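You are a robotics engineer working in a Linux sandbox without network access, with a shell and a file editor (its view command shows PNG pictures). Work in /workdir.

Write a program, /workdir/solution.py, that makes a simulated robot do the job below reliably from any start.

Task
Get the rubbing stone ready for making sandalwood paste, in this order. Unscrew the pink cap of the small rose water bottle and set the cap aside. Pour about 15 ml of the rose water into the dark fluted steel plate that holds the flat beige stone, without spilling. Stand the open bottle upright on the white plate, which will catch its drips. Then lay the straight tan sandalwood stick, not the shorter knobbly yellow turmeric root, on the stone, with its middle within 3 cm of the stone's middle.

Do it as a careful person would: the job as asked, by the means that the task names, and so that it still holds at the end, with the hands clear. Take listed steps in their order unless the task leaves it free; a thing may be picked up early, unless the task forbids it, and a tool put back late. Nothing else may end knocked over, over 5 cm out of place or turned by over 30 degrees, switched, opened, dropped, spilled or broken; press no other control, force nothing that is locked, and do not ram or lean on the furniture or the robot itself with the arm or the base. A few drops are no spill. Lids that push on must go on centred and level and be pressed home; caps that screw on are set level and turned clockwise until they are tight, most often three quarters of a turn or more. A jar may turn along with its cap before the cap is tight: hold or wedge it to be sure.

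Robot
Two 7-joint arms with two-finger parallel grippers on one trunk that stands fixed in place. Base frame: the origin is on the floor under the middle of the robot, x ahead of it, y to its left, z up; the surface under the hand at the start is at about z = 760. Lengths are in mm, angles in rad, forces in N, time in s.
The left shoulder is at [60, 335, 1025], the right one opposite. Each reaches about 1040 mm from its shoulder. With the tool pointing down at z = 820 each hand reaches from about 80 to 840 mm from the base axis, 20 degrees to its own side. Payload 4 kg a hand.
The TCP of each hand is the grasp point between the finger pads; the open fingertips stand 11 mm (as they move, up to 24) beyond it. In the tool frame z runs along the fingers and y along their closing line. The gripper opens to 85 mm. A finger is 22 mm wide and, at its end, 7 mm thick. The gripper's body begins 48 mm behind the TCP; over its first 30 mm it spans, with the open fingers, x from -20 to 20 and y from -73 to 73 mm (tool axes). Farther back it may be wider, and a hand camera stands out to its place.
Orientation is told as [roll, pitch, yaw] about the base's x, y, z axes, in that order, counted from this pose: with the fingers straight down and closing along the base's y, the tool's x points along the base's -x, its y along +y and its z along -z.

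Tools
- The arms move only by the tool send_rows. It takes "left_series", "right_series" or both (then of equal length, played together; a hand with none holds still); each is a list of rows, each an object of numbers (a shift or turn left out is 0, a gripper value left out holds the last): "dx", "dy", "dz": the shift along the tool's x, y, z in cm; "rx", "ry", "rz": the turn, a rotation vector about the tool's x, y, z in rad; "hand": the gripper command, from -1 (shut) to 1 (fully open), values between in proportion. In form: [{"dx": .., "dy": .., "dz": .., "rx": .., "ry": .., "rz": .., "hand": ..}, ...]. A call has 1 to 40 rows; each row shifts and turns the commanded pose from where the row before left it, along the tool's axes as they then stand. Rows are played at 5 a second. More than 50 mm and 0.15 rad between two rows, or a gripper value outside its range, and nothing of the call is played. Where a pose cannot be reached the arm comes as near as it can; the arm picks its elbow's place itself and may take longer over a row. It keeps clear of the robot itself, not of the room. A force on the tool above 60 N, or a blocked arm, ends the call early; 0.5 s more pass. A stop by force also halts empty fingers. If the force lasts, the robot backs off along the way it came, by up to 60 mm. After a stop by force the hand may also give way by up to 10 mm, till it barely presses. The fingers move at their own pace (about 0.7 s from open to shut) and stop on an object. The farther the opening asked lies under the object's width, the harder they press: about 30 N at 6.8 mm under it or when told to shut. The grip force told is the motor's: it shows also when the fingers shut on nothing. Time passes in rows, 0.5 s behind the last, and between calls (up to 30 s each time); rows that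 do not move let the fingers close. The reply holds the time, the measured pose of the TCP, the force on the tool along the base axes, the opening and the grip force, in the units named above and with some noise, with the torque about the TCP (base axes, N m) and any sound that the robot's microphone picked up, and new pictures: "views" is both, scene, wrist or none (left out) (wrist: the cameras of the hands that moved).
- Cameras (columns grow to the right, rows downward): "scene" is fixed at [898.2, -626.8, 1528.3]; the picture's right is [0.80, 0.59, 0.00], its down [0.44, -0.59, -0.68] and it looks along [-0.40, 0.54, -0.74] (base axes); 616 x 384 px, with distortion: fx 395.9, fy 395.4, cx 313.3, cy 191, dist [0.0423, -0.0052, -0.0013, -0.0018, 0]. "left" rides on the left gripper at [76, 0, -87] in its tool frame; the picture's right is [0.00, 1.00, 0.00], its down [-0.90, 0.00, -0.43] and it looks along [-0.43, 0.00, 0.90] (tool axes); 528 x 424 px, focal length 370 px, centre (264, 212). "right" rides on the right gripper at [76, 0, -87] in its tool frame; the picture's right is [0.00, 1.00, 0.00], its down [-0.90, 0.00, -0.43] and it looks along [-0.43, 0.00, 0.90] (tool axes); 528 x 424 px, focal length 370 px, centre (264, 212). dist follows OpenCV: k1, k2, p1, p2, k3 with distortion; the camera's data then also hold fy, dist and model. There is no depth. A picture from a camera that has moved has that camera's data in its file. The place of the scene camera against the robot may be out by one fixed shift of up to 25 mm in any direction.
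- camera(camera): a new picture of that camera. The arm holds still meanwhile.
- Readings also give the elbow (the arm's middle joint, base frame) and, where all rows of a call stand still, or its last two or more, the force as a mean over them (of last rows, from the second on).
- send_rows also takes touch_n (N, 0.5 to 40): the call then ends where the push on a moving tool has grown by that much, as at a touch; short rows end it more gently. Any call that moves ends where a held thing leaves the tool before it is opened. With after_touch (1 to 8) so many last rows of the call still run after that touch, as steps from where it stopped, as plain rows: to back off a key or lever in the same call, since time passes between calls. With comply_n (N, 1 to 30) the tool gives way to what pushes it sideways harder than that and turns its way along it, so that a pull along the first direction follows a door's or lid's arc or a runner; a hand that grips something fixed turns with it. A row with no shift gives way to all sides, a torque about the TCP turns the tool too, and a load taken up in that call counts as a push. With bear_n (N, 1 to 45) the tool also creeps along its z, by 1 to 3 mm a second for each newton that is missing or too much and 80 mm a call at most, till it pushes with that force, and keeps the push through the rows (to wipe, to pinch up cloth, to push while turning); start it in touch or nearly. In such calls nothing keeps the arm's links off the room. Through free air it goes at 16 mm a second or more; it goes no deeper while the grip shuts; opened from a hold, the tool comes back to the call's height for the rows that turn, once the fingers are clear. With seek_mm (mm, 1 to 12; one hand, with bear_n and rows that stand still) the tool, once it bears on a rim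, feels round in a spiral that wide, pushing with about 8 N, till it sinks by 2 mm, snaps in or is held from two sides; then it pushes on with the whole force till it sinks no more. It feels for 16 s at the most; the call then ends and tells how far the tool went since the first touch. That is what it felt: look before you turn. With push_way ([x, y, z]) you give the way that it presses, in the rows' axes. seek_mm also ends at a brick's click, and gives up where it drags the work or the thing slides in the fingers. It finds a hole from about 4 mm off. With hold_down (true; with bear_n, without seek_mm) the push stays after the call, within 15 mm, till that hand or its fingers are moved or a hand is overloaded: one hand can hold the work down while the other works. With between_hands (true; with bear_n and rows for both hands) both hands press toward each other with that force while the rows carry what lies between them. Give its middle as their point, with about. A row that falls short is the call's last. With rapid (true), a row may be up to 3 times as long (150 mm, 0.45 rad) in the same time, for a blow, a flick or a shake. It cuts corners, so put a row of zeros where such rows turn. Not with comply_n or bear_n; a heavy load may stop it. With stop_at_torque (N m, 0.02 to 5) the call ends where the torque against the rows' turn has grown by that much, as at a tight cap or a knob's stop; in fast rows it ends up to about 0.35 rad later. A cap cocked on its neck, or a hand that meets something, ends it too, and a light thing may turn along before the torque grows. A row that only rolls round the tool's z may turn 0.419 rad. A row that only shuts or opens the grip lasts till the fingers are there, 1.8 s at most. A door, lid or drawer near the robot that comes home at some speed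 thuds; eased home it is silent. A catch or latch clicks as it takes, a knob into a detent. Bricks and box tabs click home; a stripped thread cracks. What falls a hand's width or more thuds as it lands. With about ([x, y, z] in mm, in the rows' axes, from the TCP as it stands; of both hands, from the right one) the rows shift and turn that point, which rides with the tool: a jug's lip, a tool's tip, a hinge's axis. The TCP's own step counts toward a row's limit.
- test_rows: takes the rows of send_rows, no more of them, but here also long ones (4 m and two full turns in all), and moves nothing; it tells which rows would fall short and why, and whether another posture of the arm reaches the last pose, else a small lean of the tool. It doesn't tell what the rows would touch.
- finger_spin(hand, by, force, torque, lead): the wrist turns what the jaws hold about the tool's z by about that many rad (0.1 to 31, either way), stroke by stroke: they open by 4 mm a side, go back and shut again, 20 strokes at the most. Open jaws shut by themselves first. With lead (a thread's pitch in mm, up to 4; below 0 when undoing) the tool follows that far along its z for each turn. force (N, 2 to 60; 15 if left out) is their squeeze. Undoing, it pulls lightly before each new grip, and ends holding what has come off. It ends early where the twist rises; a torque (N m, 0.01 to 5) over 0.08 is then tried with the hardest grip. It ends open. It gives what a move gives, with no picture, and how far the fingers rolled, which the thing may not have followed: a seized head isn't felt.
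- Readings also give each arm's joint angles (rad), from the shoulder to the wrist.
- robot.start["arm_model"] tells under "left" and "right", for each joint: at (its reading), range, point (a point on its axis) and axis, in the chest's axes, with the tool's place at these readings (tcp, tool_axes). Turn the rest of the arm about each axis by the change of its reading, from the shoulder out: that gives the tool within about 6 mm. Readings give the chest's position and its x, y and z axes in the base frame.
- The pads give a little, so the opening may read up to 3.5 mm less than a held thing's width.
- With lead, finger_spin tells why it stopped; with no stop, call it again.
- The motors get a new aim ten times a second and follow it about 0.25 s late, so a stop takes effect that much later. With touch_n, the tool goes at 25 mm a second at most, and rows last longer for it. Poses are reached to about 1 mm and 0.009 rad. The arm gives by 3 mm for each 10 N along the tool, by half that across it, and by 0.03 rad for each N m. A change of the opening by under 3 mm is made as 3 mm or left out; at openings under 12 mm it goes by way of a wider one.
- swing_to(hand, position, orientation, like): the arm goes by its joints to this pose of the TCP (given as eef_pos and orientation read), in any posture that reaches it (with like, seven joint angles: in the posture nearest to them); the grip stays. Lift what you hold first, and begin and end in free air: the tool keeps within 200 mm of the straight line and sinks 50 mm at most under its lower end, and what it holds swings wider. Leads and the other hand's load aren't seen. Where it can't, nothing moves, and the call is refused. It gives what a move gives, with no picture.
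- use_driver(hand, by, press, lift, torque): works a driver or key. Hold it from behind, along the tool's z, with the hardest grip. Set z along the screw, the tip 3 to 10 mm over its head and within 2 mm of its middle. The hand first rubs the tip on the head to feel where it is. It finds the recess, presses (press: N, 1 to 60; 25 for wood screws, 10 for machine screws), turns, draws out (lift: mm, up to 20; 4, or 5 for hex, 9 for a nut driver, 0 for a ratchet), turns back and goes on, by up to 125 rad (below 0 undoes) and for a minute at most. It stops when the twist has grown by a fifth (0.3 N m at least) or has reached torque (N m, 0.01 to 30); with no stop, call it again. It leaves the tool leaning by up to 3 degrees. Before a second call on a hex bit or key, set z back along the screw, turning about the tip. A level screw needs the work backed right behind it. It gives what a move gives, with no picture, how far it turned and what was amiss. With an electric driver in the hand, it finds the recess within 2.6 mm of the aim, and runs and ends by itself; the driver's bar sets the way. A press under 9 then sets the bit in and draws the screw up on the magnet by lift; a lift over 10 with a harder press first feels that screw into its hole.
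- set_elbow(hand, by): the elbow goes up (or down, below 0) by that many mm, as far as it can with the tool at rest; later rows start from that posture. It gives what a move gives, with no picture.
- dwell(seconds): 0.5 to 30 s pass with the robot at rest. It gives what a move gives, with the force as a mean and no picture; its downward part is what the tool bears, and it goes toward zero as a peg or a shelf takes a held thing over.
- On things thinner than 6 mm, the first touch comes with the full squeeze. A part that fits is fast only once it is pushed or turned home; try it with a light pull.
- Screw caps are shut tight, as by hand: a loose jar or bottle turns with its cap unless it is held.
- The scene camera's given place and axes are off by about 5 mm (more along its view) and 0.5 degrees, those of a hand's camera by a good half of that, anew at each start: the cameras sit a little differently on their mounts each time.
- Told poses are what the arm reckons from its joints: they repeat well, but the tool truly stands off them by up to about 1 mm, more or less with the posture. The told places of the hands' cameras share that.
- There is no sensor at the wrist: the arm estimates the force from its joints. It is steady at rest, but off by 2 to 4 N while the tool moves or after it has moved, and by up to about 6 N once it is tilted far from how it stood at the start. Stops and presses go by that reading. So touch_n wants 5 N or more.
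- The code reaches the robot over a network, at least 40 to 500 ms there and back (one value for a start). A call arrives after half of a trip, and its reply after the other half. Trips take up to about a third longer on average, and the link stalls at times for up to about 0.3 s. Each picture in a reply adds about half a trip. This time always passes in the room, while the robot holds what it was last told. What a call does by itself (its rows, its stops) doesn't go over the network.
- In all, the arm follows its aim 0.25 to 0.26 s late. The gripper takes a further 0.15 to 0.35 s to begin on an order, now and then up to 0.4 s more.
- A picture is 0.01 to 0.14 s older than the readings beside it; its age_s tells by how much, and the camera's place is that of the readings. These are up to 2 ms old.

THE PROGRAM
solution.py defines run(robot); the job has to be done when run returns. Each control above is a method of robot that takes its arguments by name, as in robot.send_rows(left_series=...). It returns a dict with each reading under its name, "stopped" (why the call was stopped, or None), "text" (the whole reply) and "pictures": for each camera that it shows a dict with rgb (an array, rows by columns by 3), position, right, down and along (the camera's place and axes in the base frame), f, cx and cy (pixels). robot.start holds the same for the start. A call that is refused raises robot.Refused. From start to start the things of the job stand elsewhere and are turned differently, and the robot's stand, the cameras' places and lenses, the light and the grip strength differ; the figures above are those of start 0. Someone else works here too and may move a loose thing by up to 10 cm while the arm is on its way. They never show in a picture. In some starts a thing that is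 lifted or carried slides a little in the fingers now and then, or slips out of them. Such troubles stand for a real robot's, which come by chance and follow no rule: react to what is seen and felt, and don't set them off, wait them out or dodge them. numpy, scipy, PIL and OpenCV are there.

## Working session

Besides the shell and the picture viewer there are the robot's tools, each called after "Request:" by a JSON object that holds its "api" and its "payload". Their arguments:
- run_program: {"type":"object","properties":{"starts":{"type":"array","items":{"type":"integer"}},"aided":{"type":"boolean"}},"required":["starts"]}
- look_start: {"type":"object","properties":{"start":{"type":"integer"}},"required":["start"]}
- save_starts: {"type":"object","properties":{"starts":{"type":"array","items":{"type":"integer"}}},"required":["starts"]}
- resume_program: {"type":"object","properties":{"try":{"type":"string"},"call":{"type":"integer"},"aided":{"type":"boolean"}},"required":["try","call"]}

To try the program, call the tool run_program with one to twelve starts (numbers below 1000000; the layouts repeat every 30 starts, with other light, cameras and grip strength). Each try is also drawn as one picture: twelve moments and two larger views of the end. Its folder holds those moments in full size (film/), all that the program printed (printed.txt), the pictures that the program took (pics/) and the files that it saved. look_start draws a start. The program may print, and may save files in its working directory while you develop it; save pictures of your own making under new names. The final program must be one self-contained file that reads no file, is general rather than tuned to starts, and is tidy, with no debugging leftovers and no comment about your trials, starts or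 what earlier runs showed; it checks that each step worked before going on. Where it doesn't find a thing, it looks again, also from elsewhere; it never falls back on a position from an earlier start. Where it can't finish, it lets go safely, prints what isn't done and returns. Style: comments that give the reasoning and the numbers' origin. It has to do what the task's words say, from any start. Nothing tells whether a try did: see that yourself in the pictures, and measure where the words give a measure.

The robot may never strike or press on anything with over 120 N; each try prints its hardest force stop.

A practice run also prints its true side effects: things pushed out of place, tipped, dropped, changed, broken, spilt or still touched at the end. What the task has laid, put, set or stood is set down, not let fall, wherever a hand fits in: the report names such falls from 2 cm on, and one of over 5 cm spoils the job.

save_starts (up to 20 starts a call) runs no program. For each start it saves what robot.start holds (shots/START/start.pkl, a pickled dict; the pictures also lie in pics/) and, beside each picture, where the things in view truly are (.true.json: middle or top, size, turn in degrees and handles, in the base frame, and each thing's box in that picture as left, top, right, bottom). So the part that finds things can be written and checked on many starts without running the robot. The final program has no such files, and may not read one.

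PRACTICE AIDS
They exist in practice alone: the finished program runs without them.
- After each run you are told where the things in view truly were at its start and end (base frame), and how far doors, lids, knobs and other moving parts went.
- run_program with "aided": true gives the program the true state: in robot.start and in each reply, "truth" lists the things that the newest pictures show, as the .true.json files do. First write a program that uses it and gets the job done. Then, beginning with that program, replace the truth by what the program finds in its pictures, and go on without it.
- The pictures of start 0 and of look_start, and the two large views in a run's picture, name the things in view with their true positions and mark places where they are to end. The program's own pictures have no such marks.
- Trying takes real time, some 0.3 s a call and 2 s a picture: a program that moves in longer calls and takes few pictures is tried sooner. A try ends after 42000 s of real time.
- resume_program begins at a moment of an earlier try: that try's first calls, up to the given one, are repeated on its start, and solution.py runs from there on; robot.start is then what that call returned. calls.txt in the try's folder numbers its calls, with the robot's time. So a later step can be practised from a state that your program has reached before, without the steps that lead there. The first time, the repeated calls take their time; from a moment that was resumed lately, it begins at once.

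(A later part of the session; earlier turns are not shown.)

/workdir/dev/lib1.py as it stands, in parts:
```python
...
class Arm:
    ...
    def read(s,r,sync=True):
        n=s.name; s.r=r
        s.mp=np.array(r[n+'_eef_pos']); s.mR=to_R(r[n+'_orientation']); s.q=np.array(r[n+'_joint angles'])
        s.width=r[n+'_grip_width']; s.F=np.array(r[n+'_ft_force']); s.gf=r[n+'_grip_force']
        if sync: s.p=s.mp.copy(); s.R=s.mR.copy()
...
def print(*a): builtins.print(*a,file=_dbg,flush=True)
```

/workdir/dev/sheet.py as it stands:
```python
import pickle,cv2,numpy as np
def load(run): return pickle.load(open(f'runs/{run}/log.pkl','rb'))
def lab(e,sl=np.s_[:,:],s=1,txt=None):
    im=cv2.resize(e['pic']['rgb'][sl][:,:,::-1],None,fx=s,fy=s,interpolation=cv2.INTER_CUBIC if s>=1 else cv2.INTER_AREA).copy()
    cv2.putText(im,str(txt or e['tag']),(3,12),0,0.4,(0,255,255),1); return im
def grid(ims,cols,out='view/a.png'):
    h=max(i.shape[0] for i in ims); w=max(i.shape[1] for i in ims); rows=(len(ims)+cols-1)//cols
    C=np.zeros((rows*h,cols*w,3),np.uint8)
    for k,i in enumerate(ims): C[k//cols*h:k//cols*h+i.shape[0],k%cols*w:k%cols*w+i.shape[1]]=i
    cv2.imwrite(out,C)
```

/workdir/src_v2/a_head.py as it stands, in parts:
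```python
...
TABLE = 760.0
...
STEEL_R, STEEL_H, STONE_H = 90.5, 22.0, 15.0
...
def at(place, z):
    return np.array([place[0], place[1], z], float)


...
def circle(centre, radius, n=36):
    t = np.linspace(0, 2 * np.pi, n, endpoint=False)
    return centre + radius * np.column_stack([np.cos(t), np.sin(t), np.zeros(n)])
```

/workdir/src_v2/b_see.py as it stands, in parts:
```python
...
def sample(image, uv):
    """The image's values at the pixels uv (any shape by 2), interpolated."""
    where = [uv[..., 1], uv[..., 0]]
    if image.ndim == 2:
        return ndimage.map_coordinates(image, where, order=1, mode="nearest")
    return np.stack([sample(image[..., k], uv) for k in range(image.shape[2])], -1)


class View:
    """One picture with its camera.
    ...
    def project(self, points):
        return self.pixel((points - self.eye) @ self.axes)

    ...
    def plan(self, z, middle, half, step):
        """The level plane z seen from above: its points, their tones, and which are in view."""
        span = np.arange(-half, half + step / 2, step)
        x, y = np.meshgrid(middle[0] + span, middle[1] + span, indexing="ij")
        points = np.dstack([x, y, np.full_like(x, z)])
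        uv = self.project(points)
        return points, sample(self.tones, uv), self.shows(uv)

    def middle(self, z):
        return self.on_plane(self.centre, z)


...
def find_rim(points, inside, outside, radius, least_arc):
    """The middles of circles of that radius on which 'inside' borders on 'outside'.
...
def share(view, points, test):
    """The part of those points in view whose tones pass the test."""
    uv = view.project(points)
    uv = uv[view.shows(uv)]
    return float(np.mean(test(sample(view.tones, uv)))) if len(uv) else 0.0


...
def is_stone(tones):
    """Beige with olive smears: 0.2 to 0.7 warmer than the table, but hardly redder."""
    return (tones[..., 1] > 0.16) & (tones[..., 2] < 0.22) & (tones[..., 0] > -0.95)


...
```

Request:
{"api": "run_program", "payload": {"starts": [38,47,40,41,43,45,48,49]}}

```text
start 38: the program ran to its end; ended at 370 s after 174 calls; force stops 0; side effects: none; picture: runs/023_start38/film.png
truly, at the start (base frame, mm): rose water bottle middle [496.0, 107.0, 821.0], turned 112.0 degrees; fluted steel plate middle [725.0, 199.0, 771.0], turned -90.0 degrees; side plate middle [456.0, -344.0, 770.0], turned -100.0 degrees; sandalwood stick middle [747.0, 42.0, 768.0], turned 0.0 degrees; rubbing stone top [718.0, 191.0, 775.0], turned -90.0 degrees; lid middle [496.0, 107.0, 878.0], turned 112.0 degrees; rubbing stone middle [725.0, 192.0, 769.0], turned -90.0 degrees; almond middle [645.0, 414.0, 764.0], turned -50.0 degrees; face-pack spatula middle [695.0, -136.0, 764.0], turned 7.0 degrees; almond middle [695.0, 461.0, 768.0], turned -70.0 degrees; almond middle [680.0, 478.0, 768.0], turned 105.0 degrees; small steel bowl middle [695.0, -55.0, 775.0], turned -90.0 degrees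; wide steel bowl middle [695.0, 475.0, 776.0], turned -90.0 degrees; almond middle [698.0, 491.0, 768.0], turned 80.0 degrees; almond middle [715.0, 474.0, 768.0], turned -85.0 degrees; teaspoon middle [705.0, -185.0, 767.0], turned -4.0 degrees
truly, at the end (base frame, mm): rose water bottle middle [456.0, -346.0, 828.0], turned 109.0 degrees; fluted steel plate middle [725.0, 199.0, 771.0], turned -90.0 degrees; side plate middle [456.0, -344.0, 770.0], turned -100.0 degrees; sandalwood stick middle [727.0, 195.0, 783.0], turned -12.0 degrees; rubbing stone top [718.0, 191.0, 775.0], turned -90.0 degrees; wide steel bowl middle [695.0, 475.0, 776.0], turned -90.0 degrees; almond middle [645.0, 414.0, 764.0], turned -50.0 degrees; lid middle [541.0, 400.0, 768.0], turned -117.0 degrees; turmeric root middle [815.0, 500.0, 767.0], turned -25.0 degrees; sponge middle [710.0, -430.0, 776.0]; lid middle [750.0, -270.0, 800.0], turned -90.0 degrees
truly, parts that move: dial turns from 0 (shut) to 355 (open) degrees: 0 at the start, 0 to 0 on the way, 0 at the end
The cap is not in the fingers: looking for it.
The bottle has slipped in the jaws: standing it down and taking it anew.
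Tilted to 85.0 degrees: the level went from 60.3 to 46.5 mm.
Poured 17.3 ml.
The stick lies 1 mm from the stone's middle.
Done.

start 47: the program ran to its end; ended at 300 s after 144 calls; force stops 0; side effects: none; picture: runs/023_start47/film.png
truly, at the start (base frame, mm): rose water bottle middle [565.0, 202.0, 821.0], turned -166.0 degrees; fluted steel plate middle [775.0, 199.0, 771.0], turned -90.0 degrees; side plate middle [472.0, -145.0, 770.0], turned -2.0 degrees; sandalwood stick middle [734.0, 35.0, 768.0], turned 0.0 degrees; rubbing stone top [768.0, 191.0, 775.0], turned -90.0 degrees; lid middle [565.0, 202.0, 878.0], turned -166.0 degrees; almond middle [695.0, 414.0, 764.0], turned -50.0 degrees; rubbing stone middle [775.0, 192.0, 769.0], turned -90.0 degrees; face-pack spatula middle [745.0, -136.0, 764.0], turned 7.0 degrees; small steel bowl middle [745.0, -55.0, 775.0], turned -90.0 degrees; almond middle [730.0, 478.0, 768.0], turned 105.0 degrees; right table drawer middle [577.0, -115.0, 645.0], slid to 0.0 (shut 0.0, open 300.0); wide steel bowl middle [745.0, 475.0, 776.0], turned -90.0 degrees; part-rubbed almond middle [760.0, 450.0, 768.0], turned -91.0 degrees
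truly, at the end (base frame, mm): rose water bottle middle [471.0, -148.0, 828.0], turned -160.0 degrees; fluted steel plate middle [775.0, 199.0, 771.0], turned -90.0 degrees; side plate middle [472.0, -145.0, 770.0], turned -2.0 degrees; sandalwood stick middle [775.0, 192.0, 783.0], turned -11.0 degrees; rubbing stone top [768.0, 191.0, 775.0], turned -90.0 degrees; almond middle [700.0, 561.0, 764.0], turned 30.0 degrees; lid middle [550.0, 399.0, 768.0], turned 93.0 degrees; almond middle [730.0, 478.0, 768.0], turned 105.0 degrees; wide steel bowl middle [745.0, 475.0, 776.0], turned -90.0 degrees; almond middle [695.0, 414.0, 764.0], turned -50.0 degrees; almond middle [748.0, 491.0, 768.0], turned 80.0 degrees; almond middle [745.0, 461.0, 768.0], turned -70.0 degrees; almond middle [765.0, 474.0, 768.0], turned -85.0 degrees; part-rubbed almond middle [760.0, 450.0, 768.0], turned -91.0 degrees; nutmeg middle [770.0, 620.0, 769.0], turned -70.0 degrees; turmeric root middle [865.0, 501.0, 767.0], turned -25.0 degrees
truly, parts that move: right table drawer slides from 0 (shut) to 300 (open) mm: 0 at the start, 0 to 0 on the way, 0 at the end
Tilted to 85.7 degrees: the level went from 58.0 to 44.4 mm.
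Poured 17.1 ml.
Stopped, as the stone was not found. Not done: lay the stick on the stone.

start 40: the program ran to its end; ended at 258 s after 122 calls; force stops 0; side effects: none; picture: runs/023_start40/film.png
truly, at the start (base frame, mm): rose water bottle middle [399.0, 4.0, 821.0], turned -145.0 degrees; fluted steel plate middle [725.0, 149.0, 771.0], turned -90.0 degrees; side plate middle [465.0, -193.0, 770.0], turned 127.0 degrees; sandalwood stick middle [715.0, 22.0, 768.0], turned 0.0 degrees; rubbing stone top [718.0, 141.0, 775.0], turned -90.0 degrees; lid middle [399.0, 4.0, 878.0], turned -145.0 degrees; almond middle [645.0, 364.0, 764.0], turned -50.0 degrees; rubbing stone middle [725.0, 142.0, 769.0], turned -90.0 degrees; almond middle [680.0, 428.0, 768.0], turned 105.0 degrees; wide steel bowl middle [695.0, 425.0, 776.0], turned -90.0 degrees; almond middle [698.0, 441.0, 768.0], turned 80.0 degrees; almond middle [650.0, 511.0, 764.0], turned 30.0 degrees; small steel bowl middle [695.0, -105.0, 775.0], turned -90.0 degrees; face-pack spatula middle [695.0, -186.0, 764.0], turned 7.0 degrees
truly, at the end (base frame, mm): rose water bottle middle [465.0, -195.0, 828.0], turned -151.0 degrees; fluted steel plate middle [725.0, 149.0, 771.0], turned -90.0 degrees; side plate middle [465.0, -193.0, 770.0], turned 127.0 degrees; sandalwood stick middle [726.0, 143.0, 783.0], turned -16.0 degrees; rubbing stone top [718.0, 141.0, 775.0], turned -90.0 degrees; wide steel bowl middle [695.0, 425.0, 776.0], turned -90.0 degrees; lid middle [538.0, 400.0, 768.0], turned 126.0 degrees; nutmeg middle [720.0, 570.0, 769.0], turned -70.0 degrees; almond middle [645.0, 364.0, 764.0], turned -50.0 degrees; hand mirror middle [690.0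, 750.0, 766.0], turned -82.0 degrees; turmeric root middle [815.0, 450.0, 767.0], turned -25.0 degrees; sponge middle [710.0, -480.0, 776.0]; lid middle [750.0, -320.0, 800.0], turned -90.0 degrees
truly, parts that move: right table drawer slides from 0 (shut) to 300 (open) mm: 0 at the start, 0 to 0 on the way, 0 at the end; dial turns from 0 (shut) to 355 (open) degrees: 0 at the start, 0 to 0 on the way, 0 at the end
Tilted to 86.7 degrees: the level went from 54.8 to 42.7 mm.
Poured 15.2 ml.
The stick lies 3 mm from the stone's middle.
Done.

start 41: the program ran to its end; ended at 270 s after 122 calls; force stops 0; side effects: none; picture: runs/023_start41/film.png
truly, at the start (base frame, mm): rose water bottle middle [520.0, 72.0, 821.0], turned -70.0 degrees; fluted steel plate middle [775.0, 249.0, 771.0], turned -90.0 degrees; side plate middle [496.0, -107.0, 770.0], turned 98.0 degrees; sandalwood stick middle [798.0, 88.0, 768.0], turned 0.0 degrees; rubbing stone top [768.0, 241.0, 775.0], turned -90.0 degrees; lid middle [520.0, 72.0, 878.0], turned -70.0 degrees; face-pack spatula middle [745.0, -86.0, 764.0], turned 7.0 degrees; small steel bowl middle [745.0, -5.0, 775.0], turned -90.0 degrees; almond middle [695.0, 464.0, 764.0], turned -50.0 degrees; right table drawer middle [577.0, -65.0, 645.0], slid to 0.0 (shut 0.0, open 300.0); teaspoon middle [755.0, -135.0, 767.0], turned -4.0 degrees
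truly, at the end (base frame, mm): rose water bottle middle [497.0, -109.0, 828.0], turned -67.0 degrees; fluted steel plate middle [775.0, 249.0, 771.0], turned -90.0 degrees; side plate middle [496.0, -107.0, 770.0], turned 98.0 degrees; sandalwood stick middle [777.0, 242.0, 783.0], turned -8.0 degrees; rubbing stone top [768.0, 241.0, 775.0], turned -90.0 degrees; lid middle [548.0, 424.0, 768.0], turned -169.0 degrees; almond middle [695.0, 464.0, 764.0], turned -50.0 degrees; wide steel bowl middle [745.0, 525.0, 776.0], turned -90.0 degrees; nutmeg middle [770.0, 670.0, 769.0], turned -70.0 degrees; turmeric root middle [865.0, 551.0, 767.0], turned -25.0 degrees; hand mirror middle [740.0, 850.0, 766.0], turned -82.0 degrees; rubbing stone middle [775.0, 242.0, 769.0], turned -90.0 degrees
truly, parts that move: right table drawer slides from 0 (shut) to 300 (open) mm: 0 at the start, 0 to 0 on the way, 0 at the end; dial turns from 0 (shut) to 355 (open) degrees: 0 at the start, 0 to 0 on the way, 0 at the end
Tilted to 87.4 degrees: the level went from 52.4 to 40.4 mm.
Poured 15.2 ml.
The stick lies 2 mm from the stone's middle.
Done.

start 43: the program ran to its end; ended at 254 s after 126 calls; force stops 0; side effects: none; picture: runs/023_start43/film.png
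truly, at the start (base frame, mm): rose water bottle middle [619.0, 217.0, 821.0], turned -60.0 degrees; fluted steel plate middle [775.0, 199.0, 771.0], turned -90.0 degrees; side plate middle [511.0, -320.0, 770.0], turned 106.0 degrees; sandalwood stick middle [755.0, 27.0, 768.0], turned 0.0 degrees; rubbing stone top [768.0, 191.0, 775.0], turned -90.0 degrees; lid middle [619.0, 217.0, 878.0], turned -60.0 degrees; small steel bowl middle [745.0, -55.0, 775.0], turned -90.0 degrees; face-pack spatula middle [745.0, -136.0, 764.0], turned 7.0 degrees; right table drawer middle [577.0, -115.0, 645.0], slid to 0.0 (shut 0.0, open 300.0); teaspoon middle [755.0, -185.0, 767.0], turned -4.0 degrees
truly, at the end (base frame, mm): rose water bottle middle [510.0, -324.0, 828.0], turned -78.0 degrees; fluted steel plate middle [775.0, 199.0, 771.0], turned -90.0 degrees; side plate middle [511.0, -320.0, 770.0], turned 106.0 degrees; sandalwood stick middle [774.0, 195.0, 783.0], turned -11.0 degrees; rubbing stone top [768.0, 191.0, 775.0], turned -90.0 degrees; lid middle [550.0, 399.0, 768.0], turned -172.0 degrees; wide steel bowl middle [745.0, 475.0, 776.0], turned -90.0 degrees; almond middle [695.0, 414.0, 764.0], turned -50.0 degrees; nutmeg middle [770.0, 620.0, 769.0], turned -70.0 degrees; turmeric root middle [865.0, 500.0, 767.0], turned -25.0 degrees; hand mirror middle [740.0, 800.0, 766.0], turned -82.0 degrees
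truly, parts that move: right table drawer slides from 0 (shut) to 300 (open) mm: 0 at the start, 0 to 0 on the way, 0 at the end; left table drawer slides from 0 (shut) to 300 (open) mm: 0 at the start, 0 to 0 on the way, 0 at the end; dial turns from 0 (shut) to 355 (open) degrees: 0 at the start, 0 to 0 on the way, 0 at the end
Tilted to 86.4 degrees: the level went from 55.6 to 43.6 mm.
Poured 15.1 ml.
The stick lies 1 mm from the stone's middle.
Done.

start 45: the program ran to its end; ended at 279 s after 130 calls; force stops 0; side effects: none; picture: runs/023_start45/film.png
truly, at the start (base frame, mm): rose water bottle middle [420.0, 145.0, 821.0], turned 83.0 degrees; fluted steel plate middle [775.0, 249.0, 771.0], turned -90.0 degrees; side plate middle [455.0, -126.0, 770.0], turned 179.0 degrees; sandalwood stick middle [757.0, 103.0, 768.0], turned 0.0 degrees; rubbing stone top [768.0, 241.0, 775.0], turned -90.0 degrees; lid middle [420.0, 145.0, 878.0], turned 83.0 degrees; almond middle [695.0, 464.0, 764.0], turned -50.0 degrees; face-pack spatula middle [745.0, -86.0, 764.0], turned 7.0 degrees; small steel bowl middle [745.0, -5.0, 775.0], turned -90.0 degrees; right table drawer middle [577.0, -65.0, 645.0], slid to 0.0 (shut 0.0, open 300.0); teaspoon middle [755.0, -135.0, 767.0], turned -4.0 degrees; almond middle [730.0, 528.0, 768.0], turned 105.0 degrees; lid middle [800.0, -220.0, 800.0], turned -90.0 degrees; almond middle [745.0, 511.0, 768.0], turned -70.0 degrees; wide steel bowl middle [745.0, 525.0, 776.0], turned -90.0 degrees; part-rubbed almond middle [760.0, 500.0, 768.0], turned -91.0 degrees
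truly, at the end (base frame, mm): rose water bottle middle [454.0, -128.0, 828.0], turned 86.0 degrees; fluted steel plate middle [775.0, 249.0, 771.0], turned -90.0 degrees; side plate middle [455.0, -126.0, 770.0], turned 179.0 degrees; sandalwood stick middle [775.0, 245.0, 783.0], turned -7.0 degrees; rubbing stone top [768.0, 241.0, 775.0], turned -90.0 degrees; lid middle [538.0, 425.0, 768.0], turned 6.0 degrees; almond middle [695.0, 464.0, 764.0], turned -50.0 degrees; almond middle [730.0, 528.0, 768.0], turned 105.0 degrees; wide steel bowl middle [745.0, 525.0, 776.0], turned -90.0 degrees; almond middle [700.0, 611.0, 764.0], turned 30.0 degrees; almond middle [745.0, 511.0, 768.0], turned -70.0 degrees; almond middle [748.0, 541.0, 768.0], turned 80.0 degrees; almond middle [765.0, 524.0, 768.0], turned -85.0 degrees; nutmeg middle [770.0, 670.0, 769.0], turned -70.0 degrees; turmeric root middle [865.0, 551.0, 767.0], turned -25.0 degrees; rubbing stone middle [775.0, 242.0, 769.0], turned -90.0 degrees
truly, parts that move: right table drawer slides from 0 (shut) to 300 (open) mm: 0 at the start, 0 to 0 on the way, 0 at the end
Tilted to 85.8 degrees: the level went from 57.8 to 44.9 mm.
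Poured 16.2 ml.
The stick lies 2 mm from the stone's middle.
Done.

start 48: the program ran to its end; ended at 291 s after 125 calls; force stops 0; side effects: none; picture: runs/023_start48/film.png
truly, at the start (base frame, mm): rose water bottle middle [438.0, 197.0, 821.0], turned -31.0 degrees; fluted steel plate middle [775.0, 199.0, 771.0], turned -90.0 degrees; side plate middle [545.0, -202.0, 770.0], turned -76.0 degrees; sandalwood stick middle [925.0, 80.0, 768.0], turned 0.0 degrees; rubbing stone top [768.0, 191.0, 775.0], turned -90.0 degrees; lid middle [438.0, 197.0, 878.0], turned -31.0 degrees
truly, at the end (base frame, mm): rose water bottle middle [543.0, -201.0, 828.0], turned -57.0 degrees; fluted steel plate middle [775.0, 199.0, 771.0], turned -90.0 degrees; side plate middle [545.0, -202.0, 770.0], turned -75.0 degrees; sandalwood stick middle [778.0, 195.0, 783.0], turned -11.0 degrees; rubbing stone top [768.0, 191.0, 775.0], turned -90.0 degrees; lid middle [550.0, 400.0, 768.0], turned -110.0 degrees; wide steel bowl middle [745.0, 475.0, 776.0], turned -90.0 degrees; almond middle [695.0, 414.0, 764.0], turned -50.0 degrees; nutmeg middle [770.0, 620.0, 769.0], turned -70.0 degrees; turmeric root middle [865.0, 501.0, 767.0], turned -25.0 degrees; hand mirror middle [740.0, 800.0, 766.0], turned -82.0 degrees
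truly, parts that move: left table drawer slides from 0 (shut) to 300 (open) mm: 0 at the start, 0 to 0 on the way, 0 at the end; dial turns from 0 (shut) to 355 (open) degrees: 0 at the start, 0 to 0 on the way, 0 at the end
Tilted to 89.2 degrees: the level went from 46.2 to 34.7 mm.
Poured 14.5 ml.
The stick lies 2 mm from the stone's middle.
Done.

start 49: the program ran to its end; ended at 266 s after 125 calls; force stops 0; side effects: none; picture: runs/023_start49/film.png
truly, at the start (base frame, mm): rose water bottle middle [495.0, 192.0, 821.0], turned 20.0 degrees; fluted steel plate middle [775.0, 149.0, 771.0], turned -90.0 degrees; side plate middle [551.0, -67.0, 770.0], turned -93.0 degrees; sandalwood stick middle [930.0, -20.0, 768.0], turned 0.0 degrees; rubbing stone top [768.0, 141.0, 775.0], turned -90.0 degrees; lid middle [495.0, 192.0, 878.0], turned 20.0 degrees; small steel bowl middle [745.0, -105.0, 775.0], turned -90.0 degrees; face-pack spatula middle [745.0, -186.0, 764.0], turned 7.0 degrees; teaspoon middle [755.0, -235.0, 767.0], turned -4.0 degrees; right table drawer middle [577.0, -165.0, 645.0], slid to 0.0 (shut 0.0, open 300.0); lid middle [800.0, -320.0, 800.0], turned -90.0 degrees; little glass jar middle [800.0, -320.0, 781.0], turned -90.0 degrees; rubbing stone middle [775.0, 142.0, 769.0], turned -90.0 degrees
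truly, at the end (base frame, mm): rose water bottle middle [549.0, -68.0, 828.0], turned 1.0 degrees; fluted steel plate middle [775.0, 149.0, 771.0], turned -90.0 degrees; side plate middle [551.0, -67.0, 770.0], turned -93.0 degrees; sandalwood stick middle [776.0, 144.0, 783.0], turned -15.0 degrees; rubbing stone top [768.0, 141.0, 775.0], turned -90.0 degrees; lid middle [550.0, 400.0, 768.0], turned -67.0 degrees; wide steel bowl middle [745.0, 425.0, 776.0], turned -90.0 degrees; nutmeg middle [770.0, 570.0, 769.0], turned -70.0 degrees; almond middle [695.0, 364.0, 764.0], turned -50.0 degrees; hand mirror middle [740.0, 750.0, 766.0], turned -82.0 degrees; turmeric root middle [865.0, 450.0, 767.0], turned -25.0 degrees
truly, parts that move: right table drawer slides from 0 (shut) to 300 (open) mm: 0 at the start, 0 to 0 on the way, 0 at the end; left table drawer slides from 0 (shut) to 300 (open) mm: 0 at the start, 0 to 0 on the way, 0 at the end; dial turns from 0 (shut) to 355 (open) degrees: 0 at the start, 0 to 0 on the way, 0 at the end
Tilted to 87.8 degrees: the level went from 50.8 to 38.7 mm.
Poured 15.2 ml.
The stick lies 2 mm from the stone's middle.
Done.
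```

```bash
cd /workdir; grep -n "TILT" runs/023*/dbg.txt | grep -v "n 12\b" | awk '{print $1,$4,$6,$8}' | grep -E " (13|18)$"; tail -42 runs/023_start47/dbg.txt | cut -c1-170; cat dev/show.py
```

```text
runs/023_start38/dbg.txt:158: 84.24 84.04 13
runs/023_start38/dbg.txt:160: 85.04 85.16 18
runs/023_start40/dbg.txt:94: 85.86 85.74 13
runs/023_start40/dbg.txt:96: 86.66 86.68 18
runs/023_start41/dbg.txt:94: 86.56 86.01 13
runs/023_start41/dbg.txt:96: 87.36 87.76 18
runs/023_start43/dbg.txt:97: 85.61 85.41 13
runs/023_start43/dbg.txt:99: 86.41 86.50 18
runs/023_start45/dbg.txt:98: 84.98 84.93 13
runs/023_start45/dbg.txt:100: 85.78 85.90 18
runs/023_start47/dbg.txt:94: 84.93 84.67 13
runs/023_start47/dbg.txt:96: 85.73 85.85 18
runs/023_start48/dbg.txt:97: 88.39 88.37 13
runs/023_start48/dbg.txt:99: 89.19 88.95 18
runs/023_start48/dbg.txt:103: 50.00 49.81 13
runs/023_start49/dbg.txt:97: 87.02 86.76 13
runs/023_start49/dbg.txt:99: 87.82 87.94 18
          find_stick -> (array([736. ,  36.1, 760. ]), np.float64(0.005817894814703614))
 251.4 l swing [ 599.2  520.5 1059.4] q [-0.7  0.6 -0.7  1.1  0.4  1.4 -0.3] 
 255.7 l lay_stick/pick_stick ok [723.   36.1 894.3] e [ 2.9  0.1 -1. ] w 50.4 F [0.7, 0.5, -2.9] q [ 0.3  1.1 -0.6  0.6  0.6  1.4 -0.7] 
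       pic 39 left lay_stick/pick_stick
          find_stick -> (array([734.3,  34.8, 760. ]), np.float64(0.00573101689209024))
 257.3 l lay_stick/pick_stick ok [725.9  35.3 831.4] e [-0.   0.5  0.6] w 31.3 F [0.6, 0.1, -1.8] q [ 0.3  1.2 -0.6  0.7  0.7  1.2 -0.7] 
       pic 40 left lay_stick/pick_stick
          find_stick -> (array([735. ,  34.9, 760. ]), np.float64(0.006644832269148659))
 258.9 l lay_stick/pick_stick ok [732.3  34.5 810.6] e [ 0.4 -0.4 -0.5] w 31.3 F [0.7, 0.8, -0.4] q [ 0.3  1.2 -0.6  0.7  0.7  1.2 -0.7] 
 260.8 l lay_stick/pick_stick ok [731.8  35.7 786.1] e [-0.1  0.8  0. ] w 31.3 F [0.6, -0.6, 0.1] q [ 0.3  1.2 -0.6  0.7  0.7  1.2 -0.7] 
 262.3 l lay_stick/pick_stick ok [731.9  35.6 786.5] e [ 0.1 -0.1  0.4] w 18.5 F [0.8, -0.5, 0.3] q [ 0.3  1.2 -0.6  0.7  0.7  1.2 -0.7] 
 264.0 l lay_stick/pick_stick ok [731.6  35.  831.7] e [-0.3 -0.6  0.2] w 18.5 F [2.2, -0.6, -2.5] q [ 0.3  1.2 -0.6  0.7  0.7  1.3 -0.7] 
 266.4 l lay_stick/place_stick ok [772.7 193.6 832.3] e [-0.6  1.1  0.8] w 18.5 F [1.0, -0.9, -1.6] q [-0.   1.2 -0.7  0.8  0.7  1.2 -0.3] 
       pic 41 left lay_stick/place_stick
          find_steel_plate -> None
 268.3 l lay_stick/place_stick ok [772.7 193.2 816.6] e [ 0.  -0.4  0.1] w 18.5 F [1.7, -0.3, -1.3] q [-0.   1.2 -0.7  0.8  0.7  1.2 -0.3] 
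 270.9 l lay_stick/place_stick NO [772.8 192.7 801.7] e [ 0.1 -0.5  6.2] w 18.5 F [2.3, -0.2, -0.7] q [-0.   1.2 -0.7  0.8  0.7  1.1 -0.3] ["stopped in row 9 (left hand):
 272.2 l lay_stick/place_stick ok [772.7 192.7 801.7] e [-0.1  0.   0. ] w 36.3 F [2.6, -0.3, -1.4] q [-0.   1.2 -0.7  0.8  0.7  1.1 -0.3] 
 273.9 l lay_stick/place_stick ok [772.3 192.6 861.8] e [-0.4 -0.1  0.1] w 36.3 F [2.2, -0.9, -0.8] q [-0.   1.1 -0.7  0.7  0.7  1.3 -0.2] 
 275.4 l lay_stick/locate_stone ok [747.9 207.5 949.2] e [-0.3  0.2  0.4] w 85.3 F [1.5, -0.2, -1.6] q [-0.2  0.8 -0.7  1.2  0.7  0.9 -0.4] 
       pic 42 left lay_stick/locate_stone
          find_steel_plate -> None
 277.8 l lay_stick/locate_stone ok [ 747.1  200.4 1138.1] e [-0.5 -1.2 -0.7] w 85.3 F [1.5, -1.1, -1.3] q [ 0.   0.7 -0.7  0.7  0.7  1.4 -0.4] 
       pic 43 left lay_stick/locate_stone
          find_steel_plate -> [777.3 200.8 782. ]
 280.8 l swing [ 599.4  520.2 1060.6] q [-0.7  0.6 -0.7  1.1  0.4  1.4 -0.3] 
 284.1 l lay_stick/locate_stone ok [745.8 205.2 947.8] e [-0.8 -1.3 -1. ] w 85.3 F [2.0, 0.2, -1.9] q [-0.2  0.8 -0.7  1.2  0.7  0.9 -0.4] 
       pic 44 left lay_stick/locate_stone
          find_steel_plate -> None
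 286.5 l lay_stick/locate_stone ok [ 745.3  201.4 1138.9] e [-0.8  0.6  0.1] w 85.3 F [1.1, 1.0, -1.6] q [ 0.   0.7 -0.7  0.7  0.6  1.4 -0.4] 
       pic 45 left lay_stick/locate_stone
          find_steel_plate -> [777.8 200.7 782. ]
 289.5 l swing [ 599.4  520.4 1060.1] q [-0.7  0.6 -0.7  1.1  0.4  1.4 -0.3] 
 292.6 l lay_stick/locate_stone ok [ 746.8  206.  1007.1] e [-0.3 -0.5 -1.7] w 85.3 F [1.4, 0.1, -1.7] q [-0.2  0.8 -0.8  1.1  0.7  1.  -0.4] 
       pic 46 left lay_stick/locate_stone
          find_steel_plate -> None
 294.7 l lay_stick/locate_stone ok [ 745.8  200.4 1138.7] e [-0.8 -0.3 -0.1] w 85.3 F [0.5, 0.2, -2.4] q [ 0.   0.7 -0.7  0.7  0.7  1.4 -0.4] 
       pic 47 left lay_stick/locate_stone
          find_steel_plate -> [774.9 197.1 782. ]
 297.9 l swing [ 600.   520.1 1060.4] q [-0.7  0.6 -0.7  1.1  0.4  1.4 -0.3] 
 298.8 l swing [ 600.2  520.  1060.2] q [-0.7  0.6 -0.7  1.1  0.4  1.4 -0.3] 
 299.7 r swing [ 420.  -400.2 1080.3] q [-0.7  0.4  0.4  1.9  2.1 -1.7 -0.7] 
import sys; sys.path.insert(0,'dev')
from sheet import *
run=sys.argv[1]; L=load(run); s=float(sys.argv[2]); cols=int(sys.argv[3])
idx=eval(sys.argv[4]) if len(sys.argv)>4 else range(len(L))
grid([lab(L[i],s=s,txt=f"{i} {L[i]['hand'][0]} {L[i]['tag'].split('/')[-2:]}") for i in idx if i<len(L)],cols)
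```

```bash
cd /workdir; cat dev/sheet.py; grep -n "locate_stone" runs/023_start47/dbg.txt | head -3; python dev/show.py 023_start47 1 2 "[37,41,42,46]"
```

```text
import pickle,cv2,numpy as np
def load(run): return pickle.load(open(f'runs/{run}/log.pkl','rb'))
def lab(e,sl=np.s_[:,:],s=1,txt=None):
    im=cv2.resize(e['pic']['rgb'][sl][:,:,::-1],None,fx=s,fy=s,interpolation=cv2.INTER_CUBIC if s>=1 else cv2.INTER_AREA).copy()
    cv2.putText(im,str(txt or e['tag']),(3,12),0,0.4,(0,255,255),1); return im
def grid(ims,cols,out='view/a.png'):
    h=max(i.shape[0] for i in ims); w=max(i.shape[1] for i in ims); rows=(len(ims)+cols-1)//cols
    C=np.zeros((rows*h,cols*w,3),np.uint8)
    for k,i in enumerate(ims): C[k//cols*h:k//cols*h+i.shape[0],k%cols*w:k%cols*w+i.shape[1]]=i
    cv2.imwrite(out,C)
144: 228.4 l lay_stick/locate_stone ok [741.  203.1 948.6] e [-0.3 -1.1 -0.2] w 85.3 F [1.2, 1.1, -2.0] q [-0.2  0.8 -0.7  1.2  0.7  0.9 -0.5] 
145:       pic 33 left lay_stick/locate_stone
147: 230.8 l lay_stick/locate_stone ok [ 740.8  198.  1139.7] e [ 0.  -0.3  0.9] w 85.3 F [1.2, -1.0, -2.0] q [ 0.   0.7 -0.7  0.7  0.7  1.4 -0.4] 
```

```bash
cd /workdir; grep "find_steel" runs/023_start47/dbg.txt; python dev/show.py 023_start47 1 2 "[33,35,42,46]"
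```

```text
          find_steel_plate -> [779.2 195.2 782. ]
          find_steel_plate -> [778.8 198.2 782. ]
          find_steel_plate -> [772.  198.3 782. ]
          find_steel_plate -> None
          find_steel_plate -> [774.6 197.1 782. ]
          find_steel_plate -> None
          find_steel_plate -> [774.5 197.5 782. ]
          find_steel_plate -> [778.8 201.6 782. ]
          find_steel_plate -> None
          find_steel_plate -> None
          find_steel_plate -> [777.3 200.8 782. ]
          find_steel_plate -> None
          find_steel_plate -> [777.8 200.7 782. ]
          find_steel_plate -> None
          find_steel_plate -> [774.9 197.1 782. ]
```

View /workdir/view/a.png

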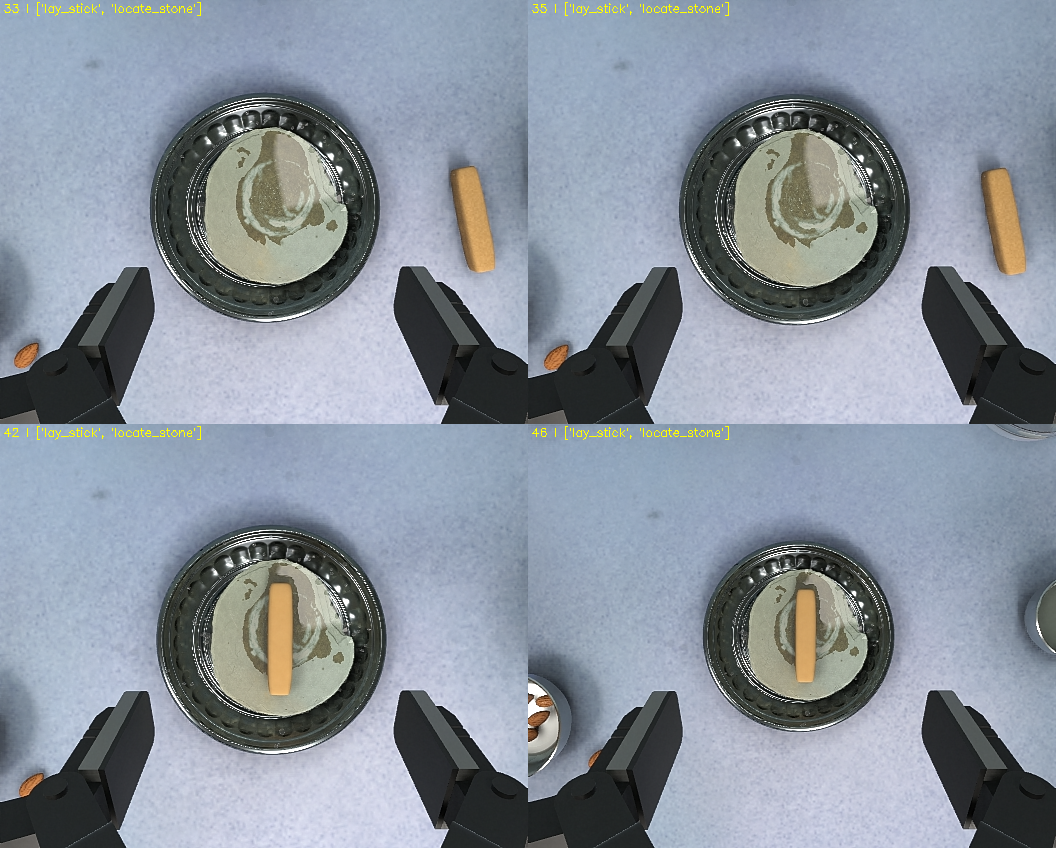

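```bash
cd /workdir; cat > dev/lib.py <<'E'
import sys; sys.path.insert(0,'dev')
from sheet import *
exec(''.join(open(f'src/{f}.py').read() for f in ('a_head','b_see','c_level','d_arm','e_job')))
def views(run):
    L=load(run); tint={}
    for i,e in enumerate(L):
        v=View(e['pic'],tint.get(e['hand'])); tint[e['hand']]=v.table_tint
        yield i,e,v
E
cat > dev/t1.py <<'E'
exec(open('dev/lib.py').read())
ims=[]
for i,e,v in views('023_start47'):
    if i in (33,35,42,46):
        z=782; near=np.array([775,199,z])
        points,tones,seen=v.plan(z,near,230,1.5)
        dark = ndimage.binary_closing((tones[..., 0] < -0.6) & seen, iterations=3)
        r=find_rim(points,dark,~dark&seen,STEEL_R,0)
        print(i,r,v.table_tint,[share(v, circle(at(m, TABLE + STONE_H), 35), is_stone) for m in r], sample(v.tones,v.project(circle(at(near,775),35,8))).round(2))
        im=np.dstack([dark,is_stone(tones),(tones[...,0]<-0.6)]).astype(np.uint8)*255
        ims.append(im[::-1,::-1])
grid(ims,4)
E
python dev/t1.py
```

```text
33 [array([775.98744704, 199.4792461 , 782.        ]), array([634.96901887, 142.11274194, 782.        ]), array([741.36017038, 378.59706444, 782.        ])] [-0.20475435 -0.08919954] [1.0, 0.0, 0.034482758620689655] [[-0.05  0.3   0.06]
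 [-0.05  0.31  0.06]
 [-0.03  0.32  0.08]
 [-0.03  0.34  0.09]
 [ 0.01  0.35  0.09]
 [ 0.03  0.24  0.04]
 [-0.    0.32  0.09]
 [-0.03  0.33  0.11]]
35 [array([776.96678752, 199.19940104, 782.        ]), array([677.78204128,  23.35948399, 782.        ]), array([746.96639198, 377.66995334, 782.        ])] [-0.20475435 -0.08919954] [1.0, 0.045454545454545456, 0.0] [[-0.05  0.3   0.06]
 [-0.06  0.32  0.07]
 [-0.04  0.33  0.08]
 [-0.05  0.35  0.09]
 [ 0.01  0.36  0.09]
 [ 0.03  0.24  0.03]
 [-0.15  0.34  0.08]
 [-0.04  0.33  0.11]]
42 [array([772.38055759, 192.0686575 , 782.        ]), array([749.34635837, 381.25106639, 782.        ]), array([636.64370928, 140.94073815, 782.        ])] [-0.20475435 -0.08919954] [0.8611111111111112, 0.0, 0.0] [[-0.16  0.31  0.06]
 [-0.08  0.32  0.07]
 [-0.05  0.33  0.08]
 [-0.08  0.35  0.1 ]
 [-0.04  0.89  0.33]
 [-0.09  0.25  0.04]
 [-0.41  0.4   0.07]
 [-0.47  0.76  0.28]]
46 [array([773.18310874, 192.98855515, 782.        ]), array([732.41178307, 403.15012092, 782.        ]), array([661.35634263,   9.28951178, 782.        ])] [-0.20475435 -0.08919954] [0.8333333333333334, 0.19444444444444445, 0.0] [[-0.17  0.31  0.06]
 [-0.07  0.32  0.07]
 [-0.05  0.33  0.09]
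 [-0.08  0.35  0.09]
 [-0.03  0.89  0.33]
 [-0.1   0.25  0.04]
 [-0.4   0.38  0.07]
 [-0.48  0.75  0.27]]
```

View /workdir/view/a.png

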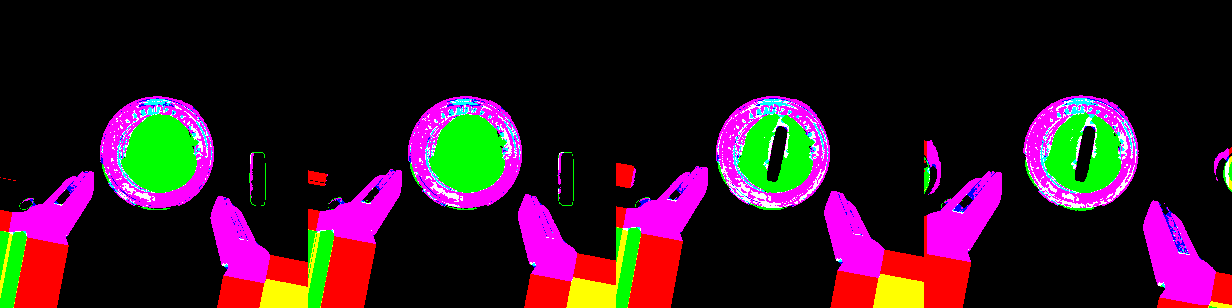

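```bash
cd /workdir; cat > dev/t2.py <<'E'
exec(open('dev/lib.py').read())
import glob,os
for d in sorted(glob.glob('runs/02[0-3]*')):
    run=os.path.basename(d); out=[]
    for i,e,v in views(run):
        if e['hand']=='left' and ('locate_stone' in e['tag'] or e['tag'].endswith('survey')):
            z=782
            points,tones,seen=v.plan(z,v.middle(z),200,1.0)
            dark = ndimage.binary_closing((tones[..., 0] < -0.6) & seen, iterations=3)
            r=find_rim(points,dark,~dark&seen,STEEL_R-2,100)
            if not r: continue
            m=r[0]; t=np.linspace(0,2*np.pi,72,endpoint=False); rr=np.arange(75,105,.25)
            P=m+rr[None,:,None]*np.stack([np.cos(t),np.sin(t),0*t],-1)[:,None]
            L=sample(v.tones,v.project(P))[...,0]
            edge=np.array([rr[np.nonzero(l<-0.6)[0].max()] if (l<-0.6).any() else np.nan for l in L])
            ok=np.isfinite(edge)&(edge<104)
            A=np.column_stack([np.ones(72),np.cos(t),np.sin(t)])
            f=least_squares(lambda x:(A@x-edge)[ok],[90,0,0],loss='cauchy').x
            out.append('%d:%.1f'%(v.eye[2]-z,f[0]))
    print(run,' '.join(out))
E
python dev/t2.py
```

```text
020_start1 469:88.1 277:86.9 277:86.6
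020_start11 467:88.7 277:89.7 276:89.7
020_start18 469:88.1 277:88.2 276:88.2
020_start19 469:89.4 278:90.0 277:90.0
021_start10 467:87.8 278:88.6 277:88.5
021_start13 468:87.9 277:88.1 278:88.2
021_start15 469:88.0 278:88.6 277:88.5
021_start32 466:87.2 277:87.5 277:87.6
021_start33 468:86.9 277:86.4 278:86.5
021_start34 468:87.8 277:87.8 279:87.9
021_start35 469:88.0 278:88.9 277:88.8
021_start36 469:88.3 279:89.2 277:89.2
022_start30 469:87.5 277:86.8 277:86.7
022_start31 470:88.1 278:87.3 278:87.4
022_start37 469:86.4 277:86.0 468:87.1 277:86.1 468:86.5 336:86.5 277:86.1
022_start38 468:88.5
022_start39 467:88.4
022_start42 468:87.5 278:88.3 278:88.4
022_start44 467:87.2 277:87.7 277:87.1
022_start46 467:86.7
022_start47 466:86.6
023_start38 468:88.3 278:89.8 277:89.7
023_start40 466:88.0 277:88.9 277:87.8
023_start41 467:88.1 277:89.3 278:89.3
023_start43 465:88.2 277:88.7 278:88.7
023_start45 465:85.9 276:85.4 277:84.7 467:86.6 276:85.6
023_start47 467:86.3 276:85.6 466:86.4 275:85.5 466:86.1 336:86.2 276:85.5 465:86.6 275:85.6 466:86.8 334:86.1 466:86.3
023_start48 469:87.5 277:87.9 277:87.9
023_start49 468:88.4 277:88.6 277:88.8
```

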